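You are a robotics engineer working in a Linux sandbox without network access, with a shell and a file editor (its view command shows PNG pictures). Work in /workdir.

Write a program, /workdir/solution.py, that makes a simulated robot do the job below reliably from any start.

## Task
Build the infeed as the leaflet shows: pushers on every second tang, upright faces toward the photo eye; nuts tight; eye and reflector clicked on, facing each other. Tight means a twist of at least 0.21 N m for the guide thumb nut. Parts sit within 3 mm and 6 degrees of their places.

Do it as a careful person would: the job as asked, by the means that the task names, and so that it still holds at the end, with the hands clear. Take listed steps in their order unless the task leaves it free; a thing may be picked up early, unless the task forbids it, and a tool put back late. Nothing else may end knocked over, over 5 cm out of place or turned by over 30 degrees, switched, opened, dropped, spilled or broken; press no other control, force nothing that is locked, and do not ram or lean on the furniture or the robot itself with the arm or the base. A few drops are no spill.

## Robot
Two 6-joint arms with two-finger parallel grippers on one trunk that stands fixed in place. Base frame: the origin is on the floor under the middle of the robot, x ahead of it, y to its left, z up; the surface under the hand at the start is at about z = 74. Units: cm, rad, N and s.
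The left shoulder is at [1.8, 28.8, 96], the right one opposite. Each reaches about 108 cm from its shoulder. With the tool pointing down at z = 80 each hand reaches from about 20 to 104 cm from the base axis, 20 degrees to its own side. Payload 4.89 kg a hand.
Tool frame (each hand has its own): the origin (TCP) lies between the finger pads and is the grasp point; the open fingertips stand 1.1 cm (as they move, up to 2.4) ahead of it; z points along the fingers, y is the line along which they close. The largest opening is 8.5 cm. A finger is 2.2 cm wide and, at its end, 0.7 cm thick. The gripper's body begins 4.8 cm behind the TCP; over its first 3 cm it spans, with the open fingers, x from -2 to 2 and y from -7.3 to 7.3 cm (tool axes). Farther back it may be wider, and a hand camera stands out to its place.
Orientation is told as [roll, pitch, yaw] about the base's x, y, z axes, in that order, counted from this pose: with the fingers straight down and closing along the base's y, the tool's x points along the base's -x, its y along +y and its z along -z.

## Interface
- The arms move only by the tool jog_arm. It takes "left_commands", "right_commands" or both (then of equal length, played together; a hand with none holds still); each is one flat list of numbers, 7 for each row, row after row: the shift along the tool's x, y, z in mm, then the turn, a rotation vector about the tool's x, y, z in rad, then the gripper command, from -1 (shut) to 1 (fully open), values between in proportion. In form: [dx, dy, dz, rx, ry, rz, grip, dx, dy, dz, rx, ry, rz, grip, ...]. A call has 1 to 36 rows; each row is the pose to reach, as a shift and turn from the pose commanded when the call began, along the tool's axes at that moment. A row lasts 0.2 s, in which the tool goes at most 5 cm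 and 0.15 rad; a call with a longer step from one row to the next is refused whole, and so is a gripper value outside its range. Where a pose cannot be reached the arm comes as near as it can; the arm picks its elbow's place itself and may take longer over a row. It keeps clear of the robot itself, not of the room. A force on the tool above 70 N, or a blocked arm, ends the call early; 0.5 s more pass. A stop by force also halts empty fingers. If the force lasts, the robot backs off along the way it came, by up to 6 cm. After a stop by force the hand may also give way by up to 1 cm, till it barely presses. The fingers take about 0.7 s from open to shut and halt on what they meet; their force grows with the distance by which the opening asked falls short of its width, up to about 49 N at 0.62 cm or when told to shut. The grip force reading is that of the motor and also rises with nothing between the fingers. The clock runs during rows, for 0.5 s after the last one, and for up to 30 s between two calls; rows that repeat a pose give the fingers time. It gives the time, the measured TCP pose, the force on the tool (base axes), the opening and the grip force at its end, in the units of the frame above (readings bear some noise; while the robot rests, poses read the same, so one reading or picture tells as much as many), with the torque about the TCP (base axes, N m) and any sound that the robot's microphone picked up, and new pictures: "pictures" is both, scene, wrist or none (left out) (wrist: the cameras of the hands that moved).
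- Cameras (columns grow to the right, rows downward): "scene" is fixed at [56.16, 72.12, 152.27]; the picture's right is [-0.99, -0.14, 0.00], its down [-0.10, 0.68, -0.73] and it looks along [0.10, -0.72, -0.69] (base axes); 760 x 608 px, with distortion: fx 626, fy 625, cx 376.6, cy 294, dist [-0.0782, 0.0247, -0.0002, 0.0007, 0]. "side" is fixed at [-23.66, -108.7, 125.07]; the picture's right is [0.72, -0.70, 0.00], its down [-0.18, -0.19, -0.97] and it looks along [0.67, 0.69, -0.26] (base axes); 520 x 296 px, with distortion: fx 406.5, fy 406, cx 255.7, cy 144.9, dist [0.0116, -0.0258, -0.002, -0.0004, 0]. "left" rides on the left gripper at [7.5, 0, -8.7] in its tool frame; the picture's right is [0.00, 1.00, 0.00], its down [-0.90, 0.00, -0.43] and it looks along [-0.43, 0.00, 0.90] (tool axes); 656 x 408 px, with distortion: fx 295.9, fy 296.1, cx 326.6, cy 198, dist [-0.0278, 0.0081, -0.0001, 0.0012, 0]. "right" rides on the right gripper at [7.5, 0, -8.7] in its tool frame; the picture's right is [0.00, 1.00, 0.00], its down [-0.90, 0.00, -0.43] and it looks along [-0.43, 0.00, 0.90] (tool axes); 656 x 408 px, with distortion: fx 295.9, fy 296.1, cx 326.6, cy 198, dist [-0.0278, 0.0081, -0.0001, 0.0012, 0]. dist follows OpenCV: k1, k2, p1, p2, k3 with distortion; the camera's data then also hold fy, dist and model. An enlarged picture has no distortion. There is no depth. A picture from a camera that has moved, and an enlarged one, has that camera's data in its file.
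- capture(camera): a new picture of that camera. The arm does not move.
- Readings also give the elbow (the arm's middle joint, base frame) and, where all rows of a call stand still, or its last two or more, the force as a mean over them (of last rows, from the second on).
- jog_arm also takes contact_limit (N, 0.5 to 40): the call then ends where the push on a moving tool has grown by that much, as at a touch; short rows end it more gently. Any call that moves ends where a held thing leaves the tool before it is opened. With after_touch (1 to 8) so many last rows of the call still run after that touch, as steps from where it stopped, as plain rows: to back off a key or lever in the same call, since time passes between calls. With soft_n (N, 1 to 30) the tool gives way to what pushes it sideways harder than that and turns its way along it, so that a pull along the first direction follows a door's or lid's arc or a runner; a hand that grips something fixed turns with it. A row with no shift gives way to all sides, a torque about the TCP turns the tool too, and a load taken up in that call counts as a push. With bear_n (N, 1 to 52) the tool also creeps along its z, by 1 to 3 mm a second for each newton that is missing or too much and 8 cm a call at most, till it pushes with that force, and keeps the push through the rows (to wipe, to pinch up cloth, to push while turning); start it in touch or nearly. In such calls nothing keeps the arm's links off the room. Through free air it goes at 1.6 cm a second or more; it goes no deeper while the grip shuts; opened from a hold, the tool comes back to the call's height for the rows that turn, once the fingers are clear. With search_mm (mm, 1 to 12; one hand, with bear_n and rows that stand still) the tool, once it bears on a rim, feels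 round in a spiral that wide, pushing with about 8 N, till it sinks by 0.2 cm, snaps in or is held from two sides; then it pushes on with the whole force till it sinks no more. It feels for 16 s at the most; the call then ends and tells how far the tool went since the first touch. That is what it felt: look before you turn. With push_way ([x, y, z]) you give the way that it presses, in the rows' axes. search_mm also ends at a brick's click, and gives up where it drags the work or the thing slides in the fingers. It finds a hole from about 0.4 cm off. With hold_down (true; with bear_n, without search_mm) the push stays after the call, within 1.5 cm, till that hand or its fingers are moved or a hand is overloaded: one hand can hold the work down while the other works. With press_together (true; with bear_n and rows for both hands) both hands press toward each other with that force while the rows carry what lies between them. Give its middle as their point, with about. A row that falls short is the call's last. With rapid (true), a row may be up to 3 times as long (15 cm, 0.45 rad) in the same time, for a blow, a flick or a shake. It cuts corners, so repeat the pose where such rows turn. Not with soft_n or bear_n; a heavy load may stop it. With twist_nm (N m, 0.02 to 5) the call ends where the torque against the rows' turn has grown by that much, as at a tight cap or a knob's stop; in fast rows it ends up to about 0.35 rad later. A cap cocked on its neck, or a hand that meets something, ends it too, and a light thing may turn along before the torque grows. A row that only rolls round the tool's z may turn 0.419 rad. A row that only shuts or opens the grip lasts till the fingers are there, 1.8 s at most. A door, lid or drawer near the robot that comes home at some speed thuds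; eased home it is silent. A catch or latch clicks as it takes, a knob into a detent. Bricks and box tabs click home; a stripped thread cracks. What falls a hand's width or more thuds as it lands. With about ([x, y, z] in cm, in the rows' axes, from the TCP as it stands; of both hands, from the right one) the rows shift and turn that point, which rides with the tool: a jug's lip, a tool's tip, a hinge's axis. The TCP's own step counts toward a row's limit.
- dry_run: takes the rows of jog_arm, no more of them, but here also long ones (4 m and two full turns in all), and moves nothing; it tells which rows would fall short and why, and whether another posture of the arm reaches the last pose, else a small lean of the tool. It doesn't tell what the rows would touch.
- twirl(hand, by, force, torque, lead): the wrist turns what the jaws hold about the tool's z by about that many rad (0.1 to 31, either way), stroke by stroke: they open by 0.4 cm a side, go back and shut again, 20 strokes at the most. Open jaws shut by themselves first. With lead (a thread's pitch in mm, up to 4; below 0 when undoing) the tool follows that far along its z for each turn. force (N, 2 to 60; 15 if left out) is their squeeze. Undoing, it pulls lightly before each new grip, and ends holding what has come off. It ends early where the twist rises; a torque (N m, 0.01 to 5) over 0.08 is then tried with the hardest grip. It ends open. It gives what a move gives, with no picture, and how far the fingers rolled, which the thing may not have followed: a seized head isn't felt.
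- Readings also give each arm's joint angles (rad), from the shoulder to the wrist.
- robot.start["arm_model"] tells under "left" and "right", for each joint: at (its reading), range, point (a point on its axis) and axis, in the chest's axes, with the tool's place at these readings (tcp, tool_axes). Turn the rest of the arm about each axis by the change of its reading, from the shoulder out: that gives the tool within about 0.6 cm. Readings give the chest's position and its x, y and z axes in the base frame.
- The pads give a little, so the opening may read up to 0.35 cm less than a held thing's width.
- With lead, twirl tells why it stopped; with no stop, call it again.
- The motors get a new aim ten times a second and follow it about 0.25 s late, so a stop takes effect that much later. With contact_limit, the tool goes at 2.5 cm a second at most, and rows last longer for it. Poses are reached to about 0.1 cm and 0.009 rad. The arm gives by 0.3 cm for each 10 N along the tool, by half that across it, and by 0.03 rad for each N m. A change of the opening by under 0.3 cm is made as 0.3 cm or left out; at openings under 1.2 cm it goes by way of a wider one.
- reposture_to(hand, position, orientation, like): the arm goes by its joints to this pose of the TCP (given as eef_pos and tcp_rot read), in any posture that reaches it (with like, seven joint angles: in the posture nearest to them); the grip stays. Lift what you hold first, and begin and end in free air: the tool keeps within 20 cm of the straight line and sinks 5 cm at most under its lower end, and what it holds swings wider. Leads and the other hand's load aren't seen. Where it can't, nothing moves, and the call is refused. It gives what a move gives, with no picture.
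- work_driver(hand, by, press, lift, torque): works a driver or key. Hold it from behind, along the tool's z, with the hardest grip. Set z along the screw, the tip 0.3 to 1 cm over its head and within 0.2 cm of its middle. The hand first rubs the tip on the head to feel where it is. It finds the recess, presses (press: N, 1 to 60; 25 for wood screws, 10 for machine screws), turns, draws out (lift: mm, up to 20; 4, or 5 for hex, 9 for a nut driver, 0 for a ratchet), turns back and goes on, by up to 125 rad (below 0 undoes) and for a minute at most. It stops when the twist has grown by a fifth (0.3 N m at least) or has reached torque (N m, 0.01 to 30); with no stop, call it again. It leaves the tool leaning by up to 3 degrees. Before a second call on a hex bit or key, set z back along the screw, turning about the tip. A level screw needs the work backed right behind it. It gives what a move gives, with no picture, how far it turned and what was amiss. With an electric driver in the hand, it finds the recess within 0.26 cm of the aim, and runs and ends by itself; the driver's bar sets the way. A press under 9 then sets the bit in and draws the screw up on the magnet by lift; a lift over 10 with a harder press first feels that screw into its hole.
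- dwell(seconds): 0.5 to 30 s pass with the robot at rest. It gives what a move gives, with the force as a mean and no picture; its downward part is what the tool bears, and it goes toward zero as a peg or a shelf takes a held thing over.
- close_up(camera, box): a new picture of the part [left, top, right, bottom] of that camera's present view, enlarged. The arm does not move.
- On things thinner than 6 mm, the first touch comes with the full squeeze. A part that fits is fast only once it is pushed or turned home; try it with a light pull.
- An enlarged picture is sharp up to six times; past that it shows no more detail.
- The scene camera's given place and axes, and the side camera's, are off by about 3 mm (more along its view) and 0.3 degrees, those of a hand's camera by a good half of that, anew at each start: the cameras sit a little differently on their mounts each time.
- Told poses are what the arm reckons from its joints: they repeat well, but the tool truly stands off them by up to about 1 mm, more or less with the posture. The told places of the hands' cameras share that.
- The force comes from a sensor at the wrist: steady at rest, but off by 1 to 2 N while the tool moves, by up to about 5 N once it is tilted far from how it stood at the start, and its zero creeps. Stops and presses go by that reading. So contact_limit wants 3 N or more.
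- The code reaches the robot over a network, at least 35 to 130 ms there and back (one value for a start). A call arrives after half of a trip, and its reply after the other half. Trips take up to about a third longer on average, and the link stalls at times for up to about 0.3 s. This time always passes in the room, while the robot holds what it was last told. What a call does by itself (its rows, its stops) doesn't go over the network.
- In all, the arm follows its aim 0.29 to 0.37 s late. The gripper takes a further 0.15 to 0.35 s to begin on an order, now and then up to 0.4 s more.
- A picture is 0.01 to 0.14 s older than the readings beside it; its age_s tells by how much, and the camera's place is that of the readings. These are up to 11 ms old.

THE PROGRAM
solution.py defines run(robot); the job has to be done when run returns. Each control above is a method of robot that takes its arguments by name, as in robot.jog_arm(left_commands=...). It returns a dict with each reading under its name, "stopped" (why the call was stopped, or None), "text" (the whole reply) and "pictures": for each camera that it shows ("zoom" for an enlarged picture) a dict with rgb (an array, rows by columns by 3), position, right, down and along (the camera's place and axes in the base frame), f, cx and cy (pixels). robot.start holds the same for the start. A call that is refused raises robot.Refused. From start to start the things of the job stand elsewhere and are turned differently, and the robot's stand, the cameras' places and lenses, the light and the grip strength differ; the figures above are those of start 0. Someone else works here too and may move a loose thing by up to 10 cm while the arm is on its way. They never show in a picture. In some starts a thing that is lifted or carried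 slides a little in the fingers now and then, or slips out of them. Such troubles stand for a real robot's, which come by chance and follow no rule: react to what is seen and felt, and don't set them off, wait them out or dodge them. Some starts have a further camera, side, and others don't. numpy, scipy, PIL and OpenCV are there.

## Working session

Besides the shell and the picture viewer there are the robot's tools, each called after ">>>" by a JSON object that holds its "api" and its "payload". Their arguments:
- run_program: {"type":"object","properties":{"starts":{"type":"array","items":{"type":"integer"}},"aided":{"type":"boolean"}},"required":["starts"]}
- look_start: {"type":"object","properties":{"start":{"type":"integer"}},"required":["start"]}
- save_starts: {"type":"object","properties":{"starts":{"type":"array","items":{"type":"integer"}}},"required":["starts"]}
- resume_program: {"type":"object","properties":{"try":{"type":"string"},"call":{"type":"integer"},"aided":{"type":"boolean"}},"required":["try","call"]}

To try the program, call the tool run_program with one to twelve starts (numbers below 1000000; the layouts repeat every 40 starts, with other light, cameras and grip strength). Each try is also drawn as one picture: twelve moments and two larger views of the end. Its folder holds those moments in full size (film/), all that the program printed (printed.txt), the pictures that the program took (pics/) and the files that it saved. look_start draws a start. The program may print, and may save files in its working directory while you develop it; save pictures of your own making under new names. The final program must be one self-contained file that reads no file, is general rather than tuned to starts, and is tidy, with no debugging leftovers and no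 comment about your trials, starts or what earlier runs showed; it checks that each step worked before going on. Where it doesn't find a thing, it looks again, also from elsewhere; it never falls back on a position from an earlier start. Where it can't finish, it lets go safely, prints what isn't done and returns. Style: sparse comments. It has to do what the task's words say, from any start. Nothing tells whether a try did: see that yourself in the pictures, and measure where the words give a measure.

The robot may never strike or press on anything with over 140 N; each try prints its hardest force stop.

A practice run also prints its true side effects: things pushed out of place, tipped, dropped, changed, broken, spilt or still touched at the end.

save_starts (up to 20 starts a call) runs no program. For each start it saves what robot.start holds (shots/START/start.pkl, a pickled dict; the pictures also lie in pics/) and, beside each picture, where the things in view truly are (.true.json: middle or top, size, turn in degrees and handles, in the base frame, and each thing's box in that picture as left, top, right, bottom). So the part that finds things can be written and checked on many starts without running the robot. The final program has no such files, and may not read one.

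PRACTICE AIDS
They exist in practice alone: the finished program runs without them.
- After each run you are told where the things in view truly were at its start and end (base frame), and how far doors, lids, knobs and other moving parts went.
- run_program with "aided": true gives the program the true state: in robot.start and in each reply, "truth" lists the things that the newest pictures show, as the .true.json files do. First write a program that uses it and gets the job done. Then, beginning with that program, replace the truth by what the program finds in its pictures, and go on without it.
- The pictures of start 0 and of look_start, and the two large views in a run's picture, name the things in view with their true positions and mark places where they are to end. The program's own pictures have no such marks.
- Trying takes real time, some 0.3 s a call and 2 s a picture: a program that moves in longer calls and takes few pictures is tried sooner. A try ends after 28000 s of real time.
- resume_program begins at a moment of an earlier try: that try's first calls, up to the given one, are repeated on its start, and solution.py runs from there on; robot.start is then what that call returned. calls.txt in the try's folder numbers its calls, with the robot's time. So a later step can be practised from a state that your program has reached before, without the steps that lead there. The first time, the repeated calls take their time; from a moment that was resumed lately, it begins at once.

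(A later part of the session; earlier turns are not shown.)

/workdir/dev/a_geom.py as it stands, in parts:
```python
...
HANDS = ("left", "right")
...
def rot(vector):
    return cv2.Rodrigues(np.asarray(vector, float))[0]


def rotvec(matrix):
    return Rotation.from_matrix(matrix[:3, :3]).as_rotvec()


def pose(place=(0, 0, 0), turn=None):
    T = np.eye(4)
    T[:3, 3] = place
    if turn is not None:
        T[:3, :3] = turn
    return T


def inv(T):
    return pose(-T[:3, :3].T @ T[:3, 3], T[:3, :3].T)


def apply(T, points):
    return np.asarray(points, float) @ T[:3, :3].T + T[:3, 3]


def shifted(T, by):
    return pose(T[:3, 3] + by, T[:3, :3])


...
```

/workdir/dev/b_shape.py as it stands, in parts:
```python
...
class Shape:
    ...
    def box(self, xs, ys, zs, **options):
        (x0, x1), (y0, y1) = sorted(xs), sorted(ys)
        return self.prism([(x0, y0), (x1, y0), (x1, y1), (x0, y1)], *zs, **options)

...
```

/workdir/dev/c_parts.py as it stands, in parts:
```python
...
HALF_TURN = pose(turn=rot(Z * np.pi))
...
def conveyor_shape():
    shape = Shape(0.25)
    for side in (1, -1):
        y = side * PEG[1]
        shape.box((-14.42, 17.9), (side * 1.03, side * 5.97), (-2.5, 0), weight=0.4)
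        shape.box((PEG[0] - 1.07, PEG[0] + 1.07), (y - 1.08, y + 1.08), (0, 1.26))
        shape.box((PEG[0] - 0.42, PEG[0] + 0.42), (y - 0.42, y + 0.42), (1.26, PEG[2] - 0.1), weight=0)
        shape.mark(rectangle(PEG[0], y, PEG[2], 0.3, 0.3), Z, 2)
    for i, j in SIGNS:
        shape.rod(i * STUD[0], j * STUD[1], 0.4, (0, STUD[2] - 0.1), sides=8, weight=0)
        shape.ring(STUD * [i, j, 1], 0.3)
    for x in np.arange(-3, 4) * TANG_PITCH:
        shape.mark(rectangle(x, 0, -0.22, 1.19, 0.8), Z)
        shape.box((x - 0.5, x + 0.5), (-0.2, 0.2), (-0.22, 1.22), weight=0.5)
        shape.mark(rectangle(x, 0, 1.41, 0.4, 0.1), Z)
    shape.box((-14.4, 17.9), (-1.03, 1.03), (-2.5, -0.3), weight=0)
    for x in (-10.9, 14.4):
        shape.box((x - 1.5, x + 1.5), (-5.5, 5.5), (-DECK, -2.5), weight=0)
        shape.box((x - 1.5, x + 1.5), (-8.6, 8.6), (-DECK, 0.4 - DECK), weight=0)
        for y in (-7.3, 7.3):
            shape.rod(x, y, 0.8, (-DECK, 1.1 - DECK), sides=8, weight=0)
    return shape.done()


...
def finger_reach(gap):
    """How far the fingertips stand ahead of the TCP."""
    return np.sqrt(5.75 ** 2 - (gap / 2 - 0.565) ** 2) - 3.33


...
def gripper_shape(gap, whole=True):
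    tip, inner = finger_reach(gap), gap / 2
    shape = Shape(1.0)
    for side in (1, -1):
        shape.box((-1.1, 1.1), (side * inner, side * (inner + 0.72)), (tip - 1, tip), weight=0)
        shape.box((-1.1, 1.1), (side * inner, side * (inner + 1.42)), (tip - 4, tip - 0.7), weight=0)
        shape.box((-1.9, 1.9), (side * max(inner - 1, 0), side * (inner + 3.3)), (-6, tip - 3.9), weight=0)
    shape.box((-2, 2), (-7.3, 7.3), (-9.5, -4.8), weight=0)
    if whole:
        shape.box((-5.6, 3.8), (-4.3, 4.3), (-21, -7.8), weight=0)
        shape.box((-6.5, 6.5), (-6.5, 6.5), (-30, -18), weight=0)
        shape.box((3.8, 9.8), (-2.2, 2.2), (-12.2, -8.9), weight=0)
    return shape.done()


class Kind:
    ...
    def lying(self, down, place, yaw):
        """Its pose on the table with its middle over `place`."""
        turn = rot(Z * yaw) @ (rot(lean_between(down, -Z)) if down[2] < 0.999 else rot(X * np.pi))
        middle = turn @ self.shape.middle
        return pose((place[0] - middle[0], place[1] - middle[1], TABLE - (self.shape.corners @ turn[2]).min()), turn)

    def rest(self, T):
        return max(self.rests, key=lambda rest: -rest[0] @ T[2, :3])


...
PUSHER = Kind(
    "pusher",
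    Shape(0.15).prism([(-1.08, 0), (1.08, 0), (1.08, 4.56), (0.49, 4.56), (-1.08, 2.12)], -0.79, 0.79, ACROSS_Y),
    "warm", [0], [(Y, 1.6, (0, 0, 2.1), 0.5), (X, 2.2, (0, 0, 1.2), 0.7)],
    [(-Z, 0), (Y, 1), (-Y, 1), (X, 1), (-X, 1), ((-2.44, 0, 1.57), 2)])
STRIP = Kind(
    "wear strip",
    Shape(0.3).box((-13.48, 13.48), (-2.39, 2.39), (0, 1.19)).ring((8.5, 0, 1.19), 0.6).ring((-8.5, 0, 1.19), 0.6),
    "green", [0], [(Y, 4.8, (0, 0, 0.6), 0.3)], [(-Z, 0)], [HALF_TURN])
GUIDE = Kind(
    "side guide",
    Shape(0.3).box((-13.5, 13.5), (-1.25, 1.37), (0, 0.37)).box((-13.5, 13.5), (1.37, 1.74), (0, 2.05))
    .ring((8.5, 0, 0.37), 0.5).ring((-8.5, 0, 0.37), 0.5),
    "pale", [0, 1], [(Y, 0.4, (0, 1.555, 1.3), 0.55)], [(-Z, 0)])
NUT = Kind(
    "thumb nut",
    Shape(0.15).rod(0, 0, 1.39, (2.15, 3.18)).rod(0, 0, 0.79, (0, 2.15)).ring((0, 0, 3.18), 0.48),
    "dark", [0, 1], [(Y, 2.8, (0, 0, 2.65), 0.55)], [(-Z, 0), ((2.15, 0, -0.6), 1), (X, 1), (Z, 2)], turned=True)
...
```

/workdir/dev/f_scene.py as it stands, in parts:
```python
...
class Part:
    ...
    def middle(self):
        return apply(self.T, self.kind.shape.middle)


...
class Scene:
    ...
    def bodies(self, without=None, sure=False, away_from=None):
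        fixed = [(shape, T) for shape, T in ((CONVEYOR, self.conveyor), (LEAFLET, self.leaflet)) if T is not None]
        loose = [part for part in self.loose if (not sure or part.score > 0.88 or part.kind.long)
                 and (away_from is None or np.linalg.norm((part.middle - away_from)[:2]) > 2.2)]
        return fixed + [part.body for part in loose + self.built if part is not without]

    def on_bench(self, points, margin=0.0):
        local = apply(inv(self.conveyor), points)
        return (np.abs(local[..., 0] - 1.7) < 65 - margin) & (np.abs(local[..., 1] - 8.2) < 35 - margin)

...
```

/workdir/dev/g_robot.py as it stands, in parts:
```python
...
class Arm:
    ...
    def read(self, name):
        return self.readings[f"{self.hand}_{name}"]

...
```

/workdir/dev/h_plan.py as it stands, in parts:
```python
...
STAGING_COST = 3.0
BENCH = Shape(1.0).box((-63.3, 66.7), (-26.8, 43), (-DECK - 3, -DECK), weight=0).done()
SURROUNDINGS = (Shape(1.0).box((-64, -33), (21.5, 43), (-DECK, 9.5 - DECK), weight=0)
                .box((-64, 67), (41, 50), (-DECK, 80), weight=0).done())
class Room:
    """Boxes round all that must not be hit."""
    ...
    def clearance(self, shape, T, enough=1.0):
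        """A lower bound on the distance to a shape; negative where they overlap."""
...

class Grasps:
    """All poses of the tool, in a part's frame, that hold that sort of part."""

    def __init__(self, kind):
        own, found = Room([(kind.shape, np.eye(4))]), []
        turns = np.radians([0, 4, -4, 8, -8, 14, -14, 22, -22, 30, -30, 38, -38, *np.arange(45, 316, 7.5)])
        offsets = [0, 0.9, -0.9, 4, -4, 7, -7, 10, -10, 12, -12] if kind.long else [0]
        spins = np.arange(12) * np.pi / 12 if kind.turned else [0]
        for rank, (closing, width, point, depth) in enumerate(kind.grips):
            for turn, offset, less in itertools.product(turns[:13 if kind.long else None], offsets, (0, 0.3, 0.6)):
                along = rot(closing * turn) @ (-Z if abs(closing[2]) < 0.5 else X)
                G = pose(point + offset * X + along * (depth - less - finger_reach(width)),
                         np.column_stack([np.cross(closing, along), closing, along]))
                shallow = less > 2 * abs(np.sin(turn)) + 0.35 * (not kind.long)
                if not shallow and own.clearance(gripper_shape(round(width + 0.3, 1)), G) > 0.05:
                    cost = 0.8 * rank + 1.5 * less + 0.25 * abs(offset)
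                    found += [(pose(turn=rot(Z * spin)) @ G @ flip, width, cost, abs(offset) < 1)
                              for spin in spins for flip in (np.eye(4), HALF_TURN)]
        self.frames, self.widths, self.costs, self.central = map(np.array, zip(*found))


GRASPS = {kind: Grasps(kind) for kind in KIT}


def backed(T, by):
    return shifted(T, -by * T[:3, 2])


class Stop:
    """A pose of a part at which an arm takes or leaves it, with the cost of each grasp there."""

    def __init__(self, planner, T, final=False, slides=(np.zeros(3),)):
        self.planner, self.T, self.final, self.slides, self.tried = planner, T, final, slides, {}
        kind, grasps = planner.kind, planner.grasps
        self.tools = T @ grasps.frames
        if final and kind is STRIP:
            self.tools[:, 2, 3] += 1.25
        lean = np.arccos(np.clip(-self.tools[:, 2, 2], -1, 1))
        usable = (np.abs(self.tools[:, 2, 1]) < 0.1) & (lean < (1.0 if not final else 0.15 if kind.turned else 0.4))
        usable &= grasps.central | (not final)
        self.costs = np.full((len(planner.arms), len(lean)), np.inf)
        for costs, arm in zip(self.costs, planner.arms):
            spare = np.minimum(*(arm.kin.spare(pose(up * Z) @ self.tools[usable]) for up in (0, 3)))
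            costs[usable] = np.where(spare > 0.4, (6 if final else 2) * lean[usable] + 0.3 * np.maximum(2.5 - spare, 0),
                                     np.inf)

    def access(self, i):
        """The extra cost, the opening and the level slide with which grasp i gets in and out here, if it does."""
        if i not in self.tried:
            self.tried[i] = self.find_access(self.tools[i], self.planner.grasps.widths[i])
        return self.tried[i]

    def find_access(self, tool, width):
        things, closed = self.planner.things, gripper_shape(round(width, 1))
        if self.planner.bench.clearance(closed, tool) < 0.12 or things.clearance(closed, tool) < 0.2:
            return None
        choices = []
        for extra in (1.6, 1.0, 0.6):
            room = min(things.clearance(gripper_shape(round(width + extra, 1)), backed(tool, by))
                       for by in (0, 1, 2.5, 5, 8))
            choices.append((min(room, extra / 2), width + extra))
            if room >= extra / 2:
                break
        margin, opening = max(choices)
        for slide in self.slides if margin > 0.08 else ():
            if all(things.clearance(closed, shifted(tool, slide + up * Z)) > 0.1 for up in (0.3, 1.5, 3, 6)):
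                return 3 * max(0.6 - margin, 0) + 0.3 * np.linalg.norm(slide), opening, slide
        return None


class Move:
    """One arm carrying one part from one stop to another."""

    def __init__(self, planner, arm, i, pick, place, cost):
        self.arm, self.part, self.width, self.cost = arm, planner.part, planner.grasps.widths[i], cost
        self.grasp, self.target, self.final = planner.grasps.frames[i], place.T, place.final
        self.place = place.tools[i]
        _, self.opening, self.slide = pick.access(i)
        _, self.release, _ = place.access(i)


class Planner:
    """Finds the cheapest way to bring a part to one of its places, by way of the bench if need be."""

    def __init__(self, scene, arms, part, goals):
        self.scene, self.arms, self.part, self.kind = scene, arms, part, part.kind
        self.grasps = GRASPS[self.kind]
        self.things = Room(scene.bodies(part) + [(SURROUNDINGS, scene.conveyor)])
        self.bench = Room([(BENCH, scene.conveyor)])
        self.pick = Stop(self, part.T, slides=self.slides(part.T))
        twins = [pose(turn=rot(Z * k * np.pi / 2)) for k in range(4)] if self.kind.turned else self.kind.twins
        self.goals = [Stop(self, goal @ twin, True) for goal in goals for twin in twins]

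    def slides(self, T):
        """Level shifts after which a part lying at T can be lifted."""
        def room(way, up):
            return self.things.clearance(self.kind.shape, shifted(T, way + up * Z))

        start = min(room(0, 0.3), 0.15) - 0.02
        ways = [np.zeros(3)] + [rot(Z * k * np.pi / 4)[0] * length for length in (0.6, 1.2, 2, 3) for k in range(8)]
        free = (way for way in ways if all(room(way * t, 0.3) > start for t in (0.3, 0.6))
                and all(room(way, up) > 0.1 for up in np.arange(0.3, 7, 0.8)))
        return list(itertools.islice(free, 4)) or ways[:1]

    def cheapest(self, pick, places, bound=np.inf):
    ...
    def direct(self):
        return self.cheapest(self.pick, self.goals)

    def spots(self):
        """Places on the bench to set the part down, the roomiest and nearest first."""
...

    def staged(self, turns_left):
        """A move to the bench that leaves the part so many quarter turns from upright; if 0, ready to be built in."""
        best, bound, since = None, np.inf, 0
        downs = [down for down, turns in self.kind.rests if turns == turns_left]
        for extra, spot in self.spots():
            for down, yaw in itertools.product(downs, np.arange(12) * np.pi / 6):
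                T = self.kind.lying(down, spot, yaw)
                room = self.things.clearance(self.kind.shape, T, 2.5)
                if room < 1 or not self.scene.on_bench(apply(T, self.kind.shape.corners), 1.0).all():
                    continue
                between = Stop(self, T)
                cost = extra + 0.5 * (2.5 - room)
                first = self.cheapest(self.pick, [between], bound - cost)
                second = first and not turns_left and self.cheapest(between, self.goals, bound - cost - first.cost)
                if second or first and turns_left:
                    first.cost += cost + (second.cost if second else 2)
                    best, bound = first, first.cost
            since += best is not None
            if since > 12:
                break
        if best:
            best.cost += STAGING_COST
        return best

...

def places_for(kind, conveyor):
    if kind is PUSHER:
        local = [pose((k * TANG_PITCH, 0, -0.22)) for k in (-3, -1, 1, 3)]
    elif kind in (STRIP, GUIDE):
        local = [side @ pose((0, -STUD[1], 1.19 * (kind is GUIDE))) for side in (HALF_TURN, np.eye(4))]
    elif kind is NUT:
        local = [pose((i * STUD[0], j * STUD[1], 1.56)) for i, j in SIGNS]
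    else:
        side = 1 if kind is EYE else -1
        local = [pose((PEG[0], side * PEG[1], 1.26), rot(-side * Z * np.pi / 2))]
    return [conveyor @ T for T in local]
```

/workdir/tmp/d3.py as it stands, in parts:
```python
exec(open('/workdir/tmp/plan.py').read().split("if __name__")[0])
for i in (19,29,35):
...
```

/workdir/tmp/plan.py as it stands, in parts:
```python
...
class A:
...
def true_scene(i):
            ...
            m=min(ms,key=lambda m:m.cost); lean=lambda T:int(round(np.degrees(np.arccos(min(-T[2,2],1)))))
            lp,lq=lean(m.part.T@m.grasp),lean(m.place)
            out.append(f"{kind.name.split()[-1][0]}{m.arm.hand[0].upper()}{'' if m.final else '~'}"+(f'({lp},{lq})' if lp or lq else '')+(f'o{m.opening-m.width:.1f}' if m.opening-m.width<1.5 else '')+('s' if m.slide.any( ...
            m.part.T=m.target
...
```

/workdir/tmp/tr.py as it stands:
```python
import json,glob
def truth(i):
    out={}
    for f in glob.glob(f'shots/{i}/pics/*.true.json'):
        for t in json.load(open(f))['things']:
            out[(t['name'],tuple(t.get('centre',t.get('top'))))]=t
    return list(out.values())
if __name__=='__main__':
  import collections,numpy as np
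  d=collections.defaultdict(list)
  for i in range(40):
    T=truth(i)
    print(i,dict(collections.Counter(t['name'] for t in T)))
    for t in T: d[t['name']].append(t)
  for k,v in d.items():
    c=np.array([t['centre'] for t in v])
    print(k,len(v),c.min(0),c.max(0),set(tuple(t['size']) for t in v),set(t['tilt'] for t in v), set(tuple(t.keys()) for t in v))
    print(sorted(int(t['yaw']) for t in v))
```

View /workdir/tmp/a.png

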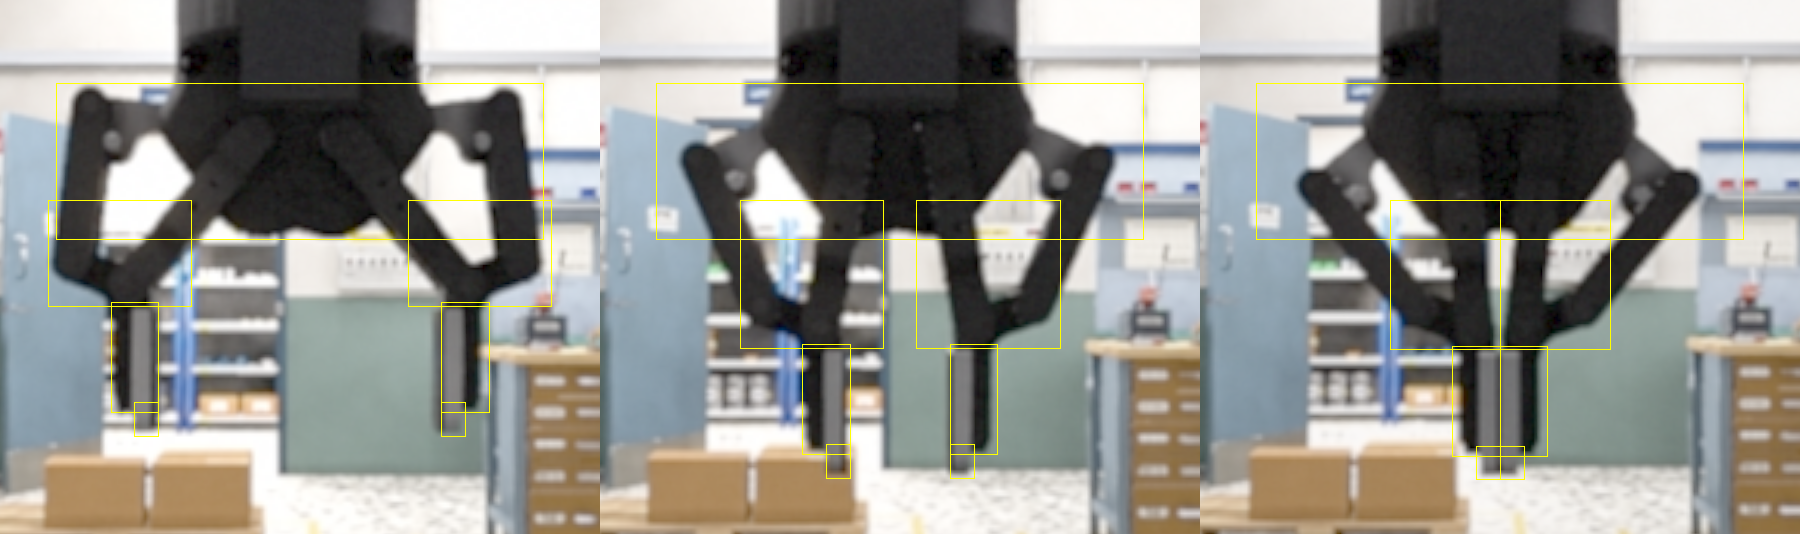

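```bash
cd /workdir && python - <<'E'
s=open('dev/c_parts.py').read()
a=s.index("    for side in (1, -1):\n        shape.box((-1.1, 1.1), (side * inner, side * (inner + 0.72))"); b=s.index("    if whole:")
s=s[:a]+'''    stairs = ((1.1, 0, 0.72, 0, 1), (1.1, 0, 1.38, 0.7, 4), (1.9, 0, 2.0, 3.9, 4.6), (1.9, 1, 3.3, 4.5, 5.6),
              (1.9, 2, min(4.7, 7.3 - inner), 5.6, 7.3))
    for side, (wide, within, without, near, far) in itertools.product((1, -1), stairs):
        shape.box((-wide, wide), (side * max(inner - within, 0), side * (inner + without)), (tip - far, tip - near),
                  weight=0)
    shape.box((-2, 2), (-6.1 - 0.14 * gap, 6.1 + 0.14 * gap), (-9.5, -4.8), weight=0)
'''+s[b:]
open('dev/c_parts.py','w').write(s)

s=open('dev/h_plan.py').read()
a=s.index("class Grasps:"); b=s.index("GRASPS =")
s=s[:a]+'''class Grasps:
    """All poses of the tool, in a part's frame, that hold that sort of part."""

    def __init__(self, kind):
        own, found = Room([(kind.shape, np.eye(4))]), []
        slight = [0, 4, -4, 8, -8, 13, -13, 18, -18, 24, -24, 30, -30, 38, -38]
        turns = np.radians(slight if kind.long else [*slight, *np.arange(45, 316, 7.5)])
        sizes = (0.9, 4, 7, 10, 12) if kind.long else (0.6,) if kind.turned else (0.6, 1.1)
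        offsets = [0, *sizes, *-np.array(sizes)]
        spins = np.arange(12) * np.pi / 12 if kind.turned else [0]
        for rank, (closing, width, point, depth) in enumerate(kind.grips):
            for turn, offset, less in itertools.product(turns, offsets, (0, 0.3, 0.6)):
                along = rot(closing * turn) @ (-Z if abs(closing[2]) < 0.5 else X)
                across = np.cross(closing, along)
                tip = point + offset * (X if kind.long else across) + along * (depth - less)
                G = pose(tip - along * finger_reach(width), np.column_stack([across, closing, along]))
                shallow = less > 2 * abs(np.sin(turn)) + 0.35 * (not kind.long)
                if not shallow and own.clearance(gripper_shape(round(width + 0.3, 1)), G) > 0.05:
                    cost = 0.8 * rank + 1.5 * less + (0.3 if kind.long else 1.5) * abs(offset)
                    found += [(pose(turn=rot(Z * spin)) @ G @ flip, width, cost, abs(offset) < 1 - 0.9 * kind.turned)
                              for spin in spins for flip in (np.eye(4), HALF_TURN)]
        self.frames, self.widths, self.costs, self.central = map(np.array, zip(*found))


'''+s[b:]
a=s.index("class Stop:"); b=s.index("    def access(")
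s=s[:a]+'''class Stop:
    """A pose of a part at which an arm takes or leaves it, with the cost of each grasp there.

    At the edge of the arm's reach a long part may be held rolled about its length.
    """

    def __init__(self, planner, T, final=False, slides=(np.zeros(3),), roll=0.0):
        self.planner, self.T, self.final, self.slides, self.tried = planner, T, final, slides, {}
        kind, grasps = planner.kind, planner.grasps
        centre = pose(kind.grips[0][2] if not final else kind.shape.middle * Z)
        self.held = shifted(T @ centre @ pose(turn=rot(X * roll)) @ inv(centre), 2.2 * abs(roll) * Z)
        if final and kind is STRIP:
            self.held[2, 3] += 1.25
        self.tools = self.held @ grasps.frames
        lean = np.arccos(np.clip(-self.tools[:, 2, 2], -1, 1))
        usable = np.abs(self.tools[:, 2, 1]) < 0.1 + abs(roll)
        usable &= (lean < (0.15 if kind.turned else 0.45)) & grasps.central if final else lean < 1.0
        self.costs = np.full((len(planner.arms), len(lean)), np.inf)
        for costs, arm in zip(self.costs, planner.arms):
            spare = np.minimum(*(arm.kin.spare(pose(up * Z) @ self.tools[usable]) for up in (0, 3)))
            cost = (6 if final else 2) * lean[usable] + 0.3 * np.maximum(2.5 - spare, 0) + 25 * abs(roll)
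            costs[usable] = np.where(spare > 0.4, cost, np.inf)

'''+s[b:]
a=s.index("class Move:"); b=s.index("    def slides(")
s=s[:a]+'''class Move:
    """One arm carrying one part from one stop to another."""

    def __init__(self, planner, arm, i, pick, place, cost):
        self.arm, self.part, self.width, self.cost = arm, planner.part, planner.grasps.widths[i], cost
        self.grasp, self.taken = planner.grasps.frames[i], inv(pick.T) @ pick.tools[i]
        self.target, self.held, self.final = place.T, place.held, place.final
        _, self.opening, self.slide = pick.access(i)
        _, self.release, _ = place.access(i)


class Planner:
    """Finds the cheapest way to bring a part to one of its places, by way of the bench if need be."""

    def __init__(self, scene, arms, part, goals):
        self.scene, self.arms, self.part, self.kind = scene, arms, part, part.kind
        self.grasps = GRASPS[self.kind]
        self.things = Room(scene.bodies(part) + [(SURROUNDINGS, scene.conveyor)])
        self.bench = Room([(BENCH, scene.conveyor)])
        self.pick = Stop(self, part.T, slides=self.slides(part.T))
        twins = [pose(turn=rot(Z * k * np.pi / 2)) for k in range(4)] if self.kind.turned else self.kind.twins
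        rolls = (0, 0.06, -0.06, 0.12, -0.12) if self.kind.long else (0,)
        self.goals = [Stop(self, goal @ twin, True, roll=roll) for goal in goals for twin in twins for roll in rolls]

'''+s[b:]
a=s.index("    def staged("); b=s.index("def places_for(")
s=s[:a]+'''    def rests_at(self, spot, turns):
        """The stops at a spot on the bench that leave the part so many turns from upright, with their costs."""
        downs = [down for down, count in self.kind.rests if count == turns]
        for down, yaw in itertools.product(downs, np.arange(12) * np.pi / 6):
            T = self.kind.lying(down, spot, yaw)
            room = self.things.clearance(self.kind.shape, T, 2.5)
            if room > 1 and self.scene.on_bench(apply(T, self.kind.shape.corners), 1.0).all():
                yield 0.5 * (2.5 - room), Stop(self, T)

    def staged(self, pick, turns):
        """A move to the bench from where the part can be built in, or else be stood up."""
        best, bound, since = None, np.inf, 0
        for extra, spot in self.spots()[:60 if self.kind.long else 20]:
            onward = [stop for _, stop in self.rests_at(spot, turns - 1)] if turns else self.goals
            for cost, between in self.rests_at(spot, turns) if onward else ():
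                cost += extra + STAGING_COST
                first = self.cheapest(pick, [between], bound - cost)
                second = first and self.cheapest(between, onward, bound - cost - first.cost)
                if second:
                    first.cost += cost + second.cost
                    best, bound = first, first.cost
            since += best is not None
            if since > (12 if self.kind.long else 5):
                break
        return best

    def best(self):
        move = self.direct()
        if move and move.cost < STAGING_COST:
            return move
        move = min(filter(None, [move, self.staged(self.pick, 0)]), key=lambda move: move.cost, default=None)
        if not move and self.kind.rest(self.part.T)[1]:
            move = self.staged(self.pick, 1)
        for roll in (0.12, -0.12, 0.22, -0.22, 0.32, -0.32) if self.kind is GUIDE else ():
            move = move or self.staged(Stop(self, self.part.T, slides=self.pick.slides, roll=roll), 0)
        return move


'''+s[b:]
open('dev/h_plan.py','w').write(s)
s=open('tmp/plan.py').read()
s=s.replace("lean(m.part.T@m.grasp),lean(m.place)","lean(m.part.T@m.taken),lean(m.held@m.grasp)").replace("+('s' if","+(f'R{np.degrees(np.linalg.norm(rotvec(inv(m.held)@m.target))):.0f}' if abs(m.held[2,2]-m.target[2,2])>1e-4 else '')+(f'c{m.cost:.0f}' if m.final and m.cost>2 else '')+('s' if")
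open('tmp/plan.py','w').write(s)
E
export OMP_NUM_THREADS=1; (python tmp/plan.py $(seq 0 19) > tmp/o1 2>&1 &  python tmp/plan.py $(seq 20 39) >tmp/o2 2>&1; wait); cat tmp/o1 tmp/o2
```

```text
0 [74.   -3.32] 4s pR pR pL pR sL sL gR gRo1.0s nR nR nR nL eR~(45,45) eR rR~(37,52) rL
1 [79.    1.68] 4s pL pL pL pR sL sL gR gR~(4,4)o1.0x4 gL nL nR nL nL eR~(45,45) eR rR~(37,52) rR
2 [84.    6.68] 3s pR pL pL pL sL sL~x10 sL gL gR nR nL nL nR(4,4)s eR~(45,45) eR rR~(37,52) rR
3 [74.    6.68] 5s pR pR pR pL sL sL gR gR(18,18)o0.6c4 nR nL nR nL eR~(45,45) eR rR~(37,52) rR
4 [74.   -3.32] 4s pR pR pR pR sL sL~o1.0x4 sL gR gRo1.0 nR nR nL nLs eR~(45,45) eR rR~(37,52) rL
5 [79.   -8.32] 7s pL pR pL pRo1.0 sR sL gR gR nR nR nL nR eR~(8,8)o1.0 eR~(45,45) eR rR~ rR~(37,52) rR
6 [74.   16.68] 5s pL pL pLo1.0s pLo0.6 sL sL gR gL nR nL nL nL eR~(52,38) eR rL~(37,52)o1.0 rR
7 [79.    1.68] 4s pL pR pR pR(4,4) sL sR~o1.0x7 sL gL gR nR nL nLs nRs eR~(45,45) eR rR~ rR~(37,52) rR
8 [74.    6.68] 6s pL pR pL pLo1.0c4w2.2 sL sL gL gR nL nL nR nL eR~(45,45) eR rR~(37,52) rR
9 [79.    1.68] 6s pL pL pR pR(4,4) sL sL~(8,8)sx4 sL gR gR nR nR nR nL eR~(45,45) eR rR~ rR~(37,52) rR
10 [84.    1.68] 3s pR pL pRo1.0 pLo1.0 sL sL gR gR nL nL nR nR~(24,24) nR eR~(45,45) eR rR~(37,52) rR
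11 [79.    6.68] 4s pL pL pR pR sL sL gR gR~(8,8)o1.0x7 gL nR nL nL nL eR~(45,45) eR rR~(37,52) rR
12 [84.   11.68] 4s pL pL pL pLo1.0 sL sL gL gR(8,8) nL nRs nR~(18,18) nL nL~(24,24) nL eR~(45,45) eR rL~(37,52) rR
13 [74.    6.68] 5s pL pL pR pR sL sL gR gR nR nL nL nL eR~(45,45) eR rR~(37,52) rR
14 [74.   -3.32] 4s pL pR pL pR sL sL gR gR nR nR nL nLs eR~(37,52)o0.6 eR rR~(37,52) rR
15 [74.   -3.32] 4s pR pR pL pLo0.6c2 sL sL gR gR nR nL nR nRo1.0 eR~(45,45) eR rR~(37,52) rR
16 [79.    1.68] 5s pL pR pR pL sL sL gR gR~(7,0) gL nR nR nR nR(4,4) eR~ eR~(45,45) eR rL~(37,52) rR
17 [79.    6.68] 5s pR pR pLo1.0 pL~o0.6 pL sL sL gR gR~x4 gL nL nL nL nR~s nR eR~(45,45) eR rL~(37,52) rR
18 [79.   16.68] 6s pL pL pL pR~(13,13) pL sL sL gR(4,4) gL(13,13)c2 nL nL nL nL eR~(45,45) eR rR~ rR~(37,52) rR
19 [79.   11.68] 5s pL pR pL pL sL sLo1.0 gR(24,24)c4 gR~x4 gL nL nL nL nL eR~ eR~(52,38) eR rL~(37,52) rR
20 [74.   16.68] 4s pL pL pR pL sL sL gL gR nL nR nL nL eR~(45,45) eR rR~(37,52) rR
21 [74.   11.68] 4s pL pR pL pLo0.6 sL sL gL gL nL nR nL nR eL~(37,52) eR rR~(37,52) rR
22 [74.   11.68] 4s pR pL pR pRo0.6 sL sL gR gL nL nL nL nRs eR~(45,45) eR rR~(37,52) rR
23 [84.   11.68] 5s pL pL pLo1.0 pLc3w2.2 sL sL gR(8,8) gL(8,8)o1.0c3 nL nR nL nR(8,8) eR~(45,45) eR rL~ rL~(37,52) rR
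24 [74.   -3.32] 5s pL pR pR pR sL sL gL gR nR nR nR nR eR~(45,45) eR rR~ rL~(37,52) rL
25 [89.    1.68] 5s pL pR pL pR(8,8) sL sL(18,18)R3c5 gR(4,4) gR(24,24)c4 nR nL nL(4,4)s 
   FAIL thumb nut [array([96.8,  5.6])] picks [np.int64(1089)] goals [np.int64(33), np.int64(33), np.int64(33), np.int64(33)]
 eR~(45,45) eR(4,4) rR~ rR~(37,52) rR
26 [79.   16.68] 4s pL pR pLo1.0 pLo0.6 sL sL gL gR(4,4) nL nL nL nL eR~(45,45) eL rR~(37,52) rL
27 [79.   21.68] 4s pL pL pLo1.0 
   FAIL pusher [array([79.8,  1.9])] picks [np.int64(1469)] goals [np.int64(270)]
 sL sLs gL gR~ gL nL nR nL(8,8) nL(8,8) eR~(23,23) eR~(45,45) eL rR~(37,52) rL
28 [84.   -3.32] 6s pL pR pR pL sL sL(13,13)c3 gR gR(18,18)o1.0c4 nR nL nR nR~o1.0 nL eR~(45,45) eR rR~ rR~(37,52) rR
29 [74.   -3.32] 5s pR pL pL pL sL sL~x7 sL gR gRo0.6 nR nR nL nL eR~(45,45) eR rR~(37,52) rL
30 [74.   -3.32] 5s pR pL pLo0.6 pRo0.6 sL sL gR gL nR nL nL nR eR~(37,52) eR rR~(37,52) rL
31 [84.    1.68] 6s pR pL pR pL(4,4) sL sL gR gRo1.0 nL nL nR nR eR~ eR~(45,45) eR rR~ rR~(37,52) rR
32 [79.   11.68] 6s pL pL pL pLo1.0 sL sLo1.0 gR gR(4,4) nL nR nL nL eR~(37,52) eR rR~(8,8) rR~(37,52) rR
33 [84.   -3.32] 5s pL pR pR pR sL sL(13,13)c3 gR gR nR nR nR nR(8,8)c3 eR~(45,45) eR rR~ rR~(37,52) rR
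34 [74.   11.68] 3s pL pL pL pL sL sLo0.6 gL gL nL nR nL nLs eR~(45,45) eR rR~(37,52) rR
35 [74.    6.68] 6s pR pL pR pL sL sL~x7 sL gL gR nR nL nR nL eR~(37,52) eR rR~(15,15)o0.6 rR~(37,52) rR
36 [74.   16.68] 6s pL pL pR pLo1.0 sL sL~x7 sL gL gL nR nL nL nR eR~ eR~(45,45) eR rR~(37,52) rL
37 [79.   -8.32] 5s pR pR pR pR sL sL~sx7 sR gR gR nR nR nR nR eR~(45,45) eR rR~(37,52) rR
38 [79.   16.68] 5s pL pL pLo1.0 pR(4,4)c5w2.2 sL sL gL gR(4,4) nR nL nL nL eR~(45,45) eL rR~(37,52) rR
39 [74.   16.68] 6s pL pL pL pL sL sL gR gL nL nL nL nL eR~(45,45) eR rL~o1.0 rL~(37,52) rL
```

```bash
cd /workdir && cat > tmp/d3.py <<'E'
exec(open('/workdir/tmp/plan.py').read().split("if __name__")[0])
for i,kind,xy in ((27,PUSHER,(79.8,1.9)),(25,NUT,(96.8,5.6))):
    start=pickle.load(open(f'shots/{i}/start.pkl','rb')); arms=[A(start,h) for h in HANDS]
    sc=true_scene(i); p=min(sc.loose,key=lambda p:np.linalg.norm(p.middle[:2]-xy))
    if kind is NUT: sc.loose=[p]
    pl=Planner(sc,arms,p,places_for(kind,sc.conveyor)); print(pl.pick.slides)
    res=[]
    for k in np.flatnonzero(np.isfinite(pl.pick.costs).any(0)):
        T=pl.pick.tools[k]; w=pl.grasps.widths[k]
        res.append((round(min(pl.things.clearance(gripper_shape(round(w+0.6,1)),backed(T,b)) for b in (0,1,2.5,5,8)),2),round(pl.things.clearance(gripper_shape(w),T),2),round(pl.bench.clearance(gripper_shape(w),T),2),w,pl.grasps.costs[k].round(1),T[:3,2].round(2),pl.pick.costs[:,k],bool(pl.pick.access(k))))
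    for r in sorted([r for r in res if r[2]>.12],key=lambda r:-r[0])[:10]: print(*r)
E
python tmp/d3.py
```

```text
[array([0., 0., 0.]), array([0.6, 0. , 0. ]), array([ 0.42, -0.42,  0.  ]), array([ 0. , -0.6,  0. ])]
0.09 0.13 0.72 2.2 2.6 [ 0.11  0.19 -0.97] [0.45 0.45] False
0.09 0.13 0.72 2.2 2.6 [ 0.11  0.19 -0.97] [0.45 0.45] False
0.01 -0.0 0.86 2.2 2.6 [ 0.07  0.12 -0.99] [0.28 0.28] False
0.01 -0.0 0.86 2.2 2.6 [ 0.07  0.12 -0.99] [0.28 0.28] False
-0.0 0.17 0.29 2.2 2.2 [ 0.15  0.27 -0.95] [0.63 0.63] False
-0.0 0.17 0.29 2.2 2.2 [ 0.15  0.27 -0.95] [0.63 0.63] False
-0.0 0.17 0.58 2.2 2.6 [ 0.15  0.27 -0.95] [0.63 0.63] False
-0.0 0.17 0.58 2.2 2.6 [ 0.15  0.27 -0.95] [0.63 0.63] False
-0.0 0.15 0.44 2.2 1.7 [ 0.31  0.53 -0.79] [1.33 1.33] False
-0.0 0.15 0.44 2.2 1.7 [ 0.31  0.53 -0.79] [1.33 1.33] False
[array([0., 0., 0.]), array([0.6, 0. , 0. ]), array([ 0.42, -0.42,  0.  ]), array([ 0. , -0.6,  0. ])]
0.65 0.65 1.0 2.8 0.9 [ 0.31  0.01 -0.95] [1.06  inf] True
0.65 0.65 1.0 2.8 0.9 [ 0.31  0.01 -0.95] [1.06  inf] True
0.65 0.65 1.0 2.8 1.3 [ 0.31  0.01 -0.95] [1.04  inf] True
0.65 0.65 1.0 2.8 1.3 [ 0.31  0.01 -0.95] [1.04  inf] True
0.65 0.65 1.0 2.8 1.8 [ 0.31  0.01 -0.95] [1.02  inf] True
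0.65 0.65 1.0 2.8 1.8 [ 0.31  0.01 -0.95] [1.02  inf] True
0.41 0.42 1.0 2.8 0.9 [ 0.41  0.01 -0.91] [0.84  inf] True
0.41 0.42 1.0 2.8 0.9 [ 0.41  0.01 -0.91] [0.84  inf] True
0.41 0.42 1.0 2.8 1.3 [ 0.41  0.01 -0.91] [0.84  inf] True
0.41 0.42 1.0 2.8 1.3 [ 0.41  0.01 -0.91] [0.84  inf] True
```

```bash
cd /workdir && python - <<'E'
s=open('dev/h_plan.py').read()
a=s.index("class Stop:"); b=s.index("        if final and kind is STRIP:")
s=s[:a]+'''class Stop:
    """A pose of a part at which an arm takes or leaves it, with the cost of each grasp there.

    At the edge of the arm's reach a long part may be held rolled about its length,
    and in a tight corner a small one may be taken askew.
    """

    def __init__(self, planner, T, final=False, slides=(np.zeros(3),), roll=0.0, skew=0.0):
        self.planner, self.T, self.final, self.slides, self.tried = planner, T, final, slides, {}
        kind, grasps = planner.kind, planner.grasps
        centre = pose(apply(T, kind.grips[0][2] if not final else kind.shape.middle * Z))
        turn = pose(2.2 * abs(roll) * Z, rot(T[:3, 0] * roll + Z * skew))
        self.held, self.slack = centre @ turn @ inv(centre) @ T, 1.8 * abs(skew)
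'''+s[b:]
s=s.replace('''        things, closed = self.planner.things, gripper_shape(round(width, 1))
''','''        width += self.slack
        things, closed = self.planner.things, gripper_shape(round(width, 1))
''')
s=s.replace('''        for roll in (0.12, -0.12, 0.22, -0.22, 0.32, -0.32) if self.kind is GUIDE else ():
            move = move or self.staged(Stop(self, self.part.T, slides=self.pick.slides, roll=roll), 0)
''','''        for angle in (0.12, -0.12, 0.22, -0.22, 0.33, -0.33, 0.5, -0.5) if self.kind not in (STRIP, NUT) else ():
            if not move:
                twist = {"roll" if self.kind is GUIDE else "skew": angle}
                move = self.staged(Stop(self, self.part.T, slides=self.pick.slides, **twist),
                                   min(self.kind.rest(self.part.T)[1], 1))
''')
s=s.replace('''        best, bound, since = None, np.inf, 0
        for extra, spot''','''        if not self.cheapest(pick, [pick]):
            return None
        best, bound, since = None, np.inf, 0
        for extra, spot''')
s=s.replace("self.target, self.held, self.final = place.T, place.held, place.final","self.target, self.held, self.final, self.slack = place.T, place.held, place.final, pick.slack")
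open('dev/h_plan.py','w').write(s)
E
python tmp/plan.py 27 16; cat > tmp/d3.py <<'E'
exec(open('/workdir/tmp/plan.py').read().split("if __name__")[0])
i=25
start=pickle.load(open(f'shots/{i}/start.pkl','rb')); arms=[A(start,h) for h in HANDS]
sc=true_scene(i); p=min(sc.loose,key=lambda p:np.linalg.norm(p.middle[:2]-(96.8,5.6))); sc.loose=[p]
sc.built=[Part(k,g,1) for k in (PUSHER,STRIP,GUIDE) for g in places_for(k,sc.conveyor)]
for goal in places_for(NUT,sc.conveyor)[:2]:
    pl=Planner(sc,arms,p,[goal]); g=pl.goals[0]; print(goal[:3,3])
    for k in np.flatnonzero(np.isfinite(g.costs).any(0))[::2][:14]:
        T=g.tools[k]; w=2.8
        print(round(min(pl.things.clearance(gripper_shape(round(w+0.6,1)),backed(T,b)) for b in (0,1,2.5,5,8)),2),round(pl.things.clearance(gripper_shape(w),T),2),pl.grasps.costs[k].round(1),T[:3,2].round(2),g.costs[:,k],bool(g.access(k)))
    print(pl.staged(pl.pick,0))
E
python tmp/d3.py
```

```text
27 [79.   21.68] 4s pL pL pLo1.0 pL~(13,13)o0.8w2.2 pL sL sLs gL gR~ gL nL nR nL(8,8) nL(8,8) eR~(23,23) eR~(45,45) eL rR~(37,52) rL
16 [79.    1.68] 5s pL pR pR pL sL sL gR gR~(7,0) gL nR nR nR nR(4,4) eR~ eR~(45,45) eR rL~(37,52) rR
[92.5  -6.82 79.96]
0.32 0.27 0.0 [ 0.13 -0.04 -0.99] [ inf 1.34] True
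0.39 0.39 0.0 [ 0.14  0.   -0.99] [ inf 1.19] True
0.32 0.27 0.0 [ 0.13  0.04 -0.99] [ inf 1.12] True
0.32 0.27 0.0 [ 0.12  0.07 -0.99] [ inf 1.12] True
0.35 0.27 0.0 [ 0.1   0.1  -0.99] [inf 1.2] True
0.38 0.27 0.0 [ 0.07  0.12 -0.99] [ inf 1.35] True
0.62 0.57 0.4 [ 0.13 -0.04 -0.99] [ inf 1.34] True
0.62 0.57 0.4 [ 0.14  0.   -0.99] [ inf 1.19] True
0.62 0.57 0.4 [ 0.12  0.07 -0.99] [ inf 1.12] True
0.65 0.57 0.4 [ 0.1   0.1  -0.99] [inf 1.2] True
0.67 0.57 0.4 [ 0.07  0.12 -0.99] [ inf 1.36] True
0.81 0.87 0.9 [ 0.13 -0.04 -0.99] [ inf 1.35] True
0.92 0.87 0.9 [ 0.14  0.   -0.99] [inf 1.2] True
0.92 0.87 0.9 [ 0.13  0.04 -0.99] [ inf 1.12] True
<__main__.Move object at 0x7f4e2e92a2c0>
[92.5  10.18 79.96]
0.43 0.34 0.0 [ 0.03 -0.06 -1.  ] [1.02  inf] True
0.42 0.34 0.0 [ 0.05 -0.05 -1.  ] [0.94  inf] True
0.4 0.34 0.0 [ 0.06 -0.03 -1.  ] [0.9 inf] True
0.4 0.34 0.0 [ 0.07 -0.02 -1.  ] [0.89  inf] True
0.4 0.34 0.0 [ 0.07  0.02 -1.  ] [0.99  inf] True
0.73 0.64 0.4 [ 0.03 -0.06 -1.  ] [1.04  inf] True
0.72 0.64 0.4 [ 0.05 -0.05 -1.  ] [0.95  inf] True
0.7 0.64 0.4 [ 0.06 -0.03 -1.  ] [0.91  inf] True
0.7 0.64 0.4 [ 0.07 -0.02 -1.  ] [0.9 inf] True
0.7 0.64 0.4 [ 0.07  0.02 -1.  ] [ 1. inf] True
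0.36 0.27 0.0 [ 0.04 -0.13 -0.99] [1.23  inf] True
0.38 0.27 0.0 [ 0.07 -0.12 -0.99] [1.01  inf] True
0.35 0.27 0.0 [ 0.1  -0.1  -0.99] [0.85  inf] True
0.32 0.27 0.0 [ 0.12 -0.07 -0.99] [0.84  inf] True
<__main__.Move object at 0x7f4e2e2fad50>
```

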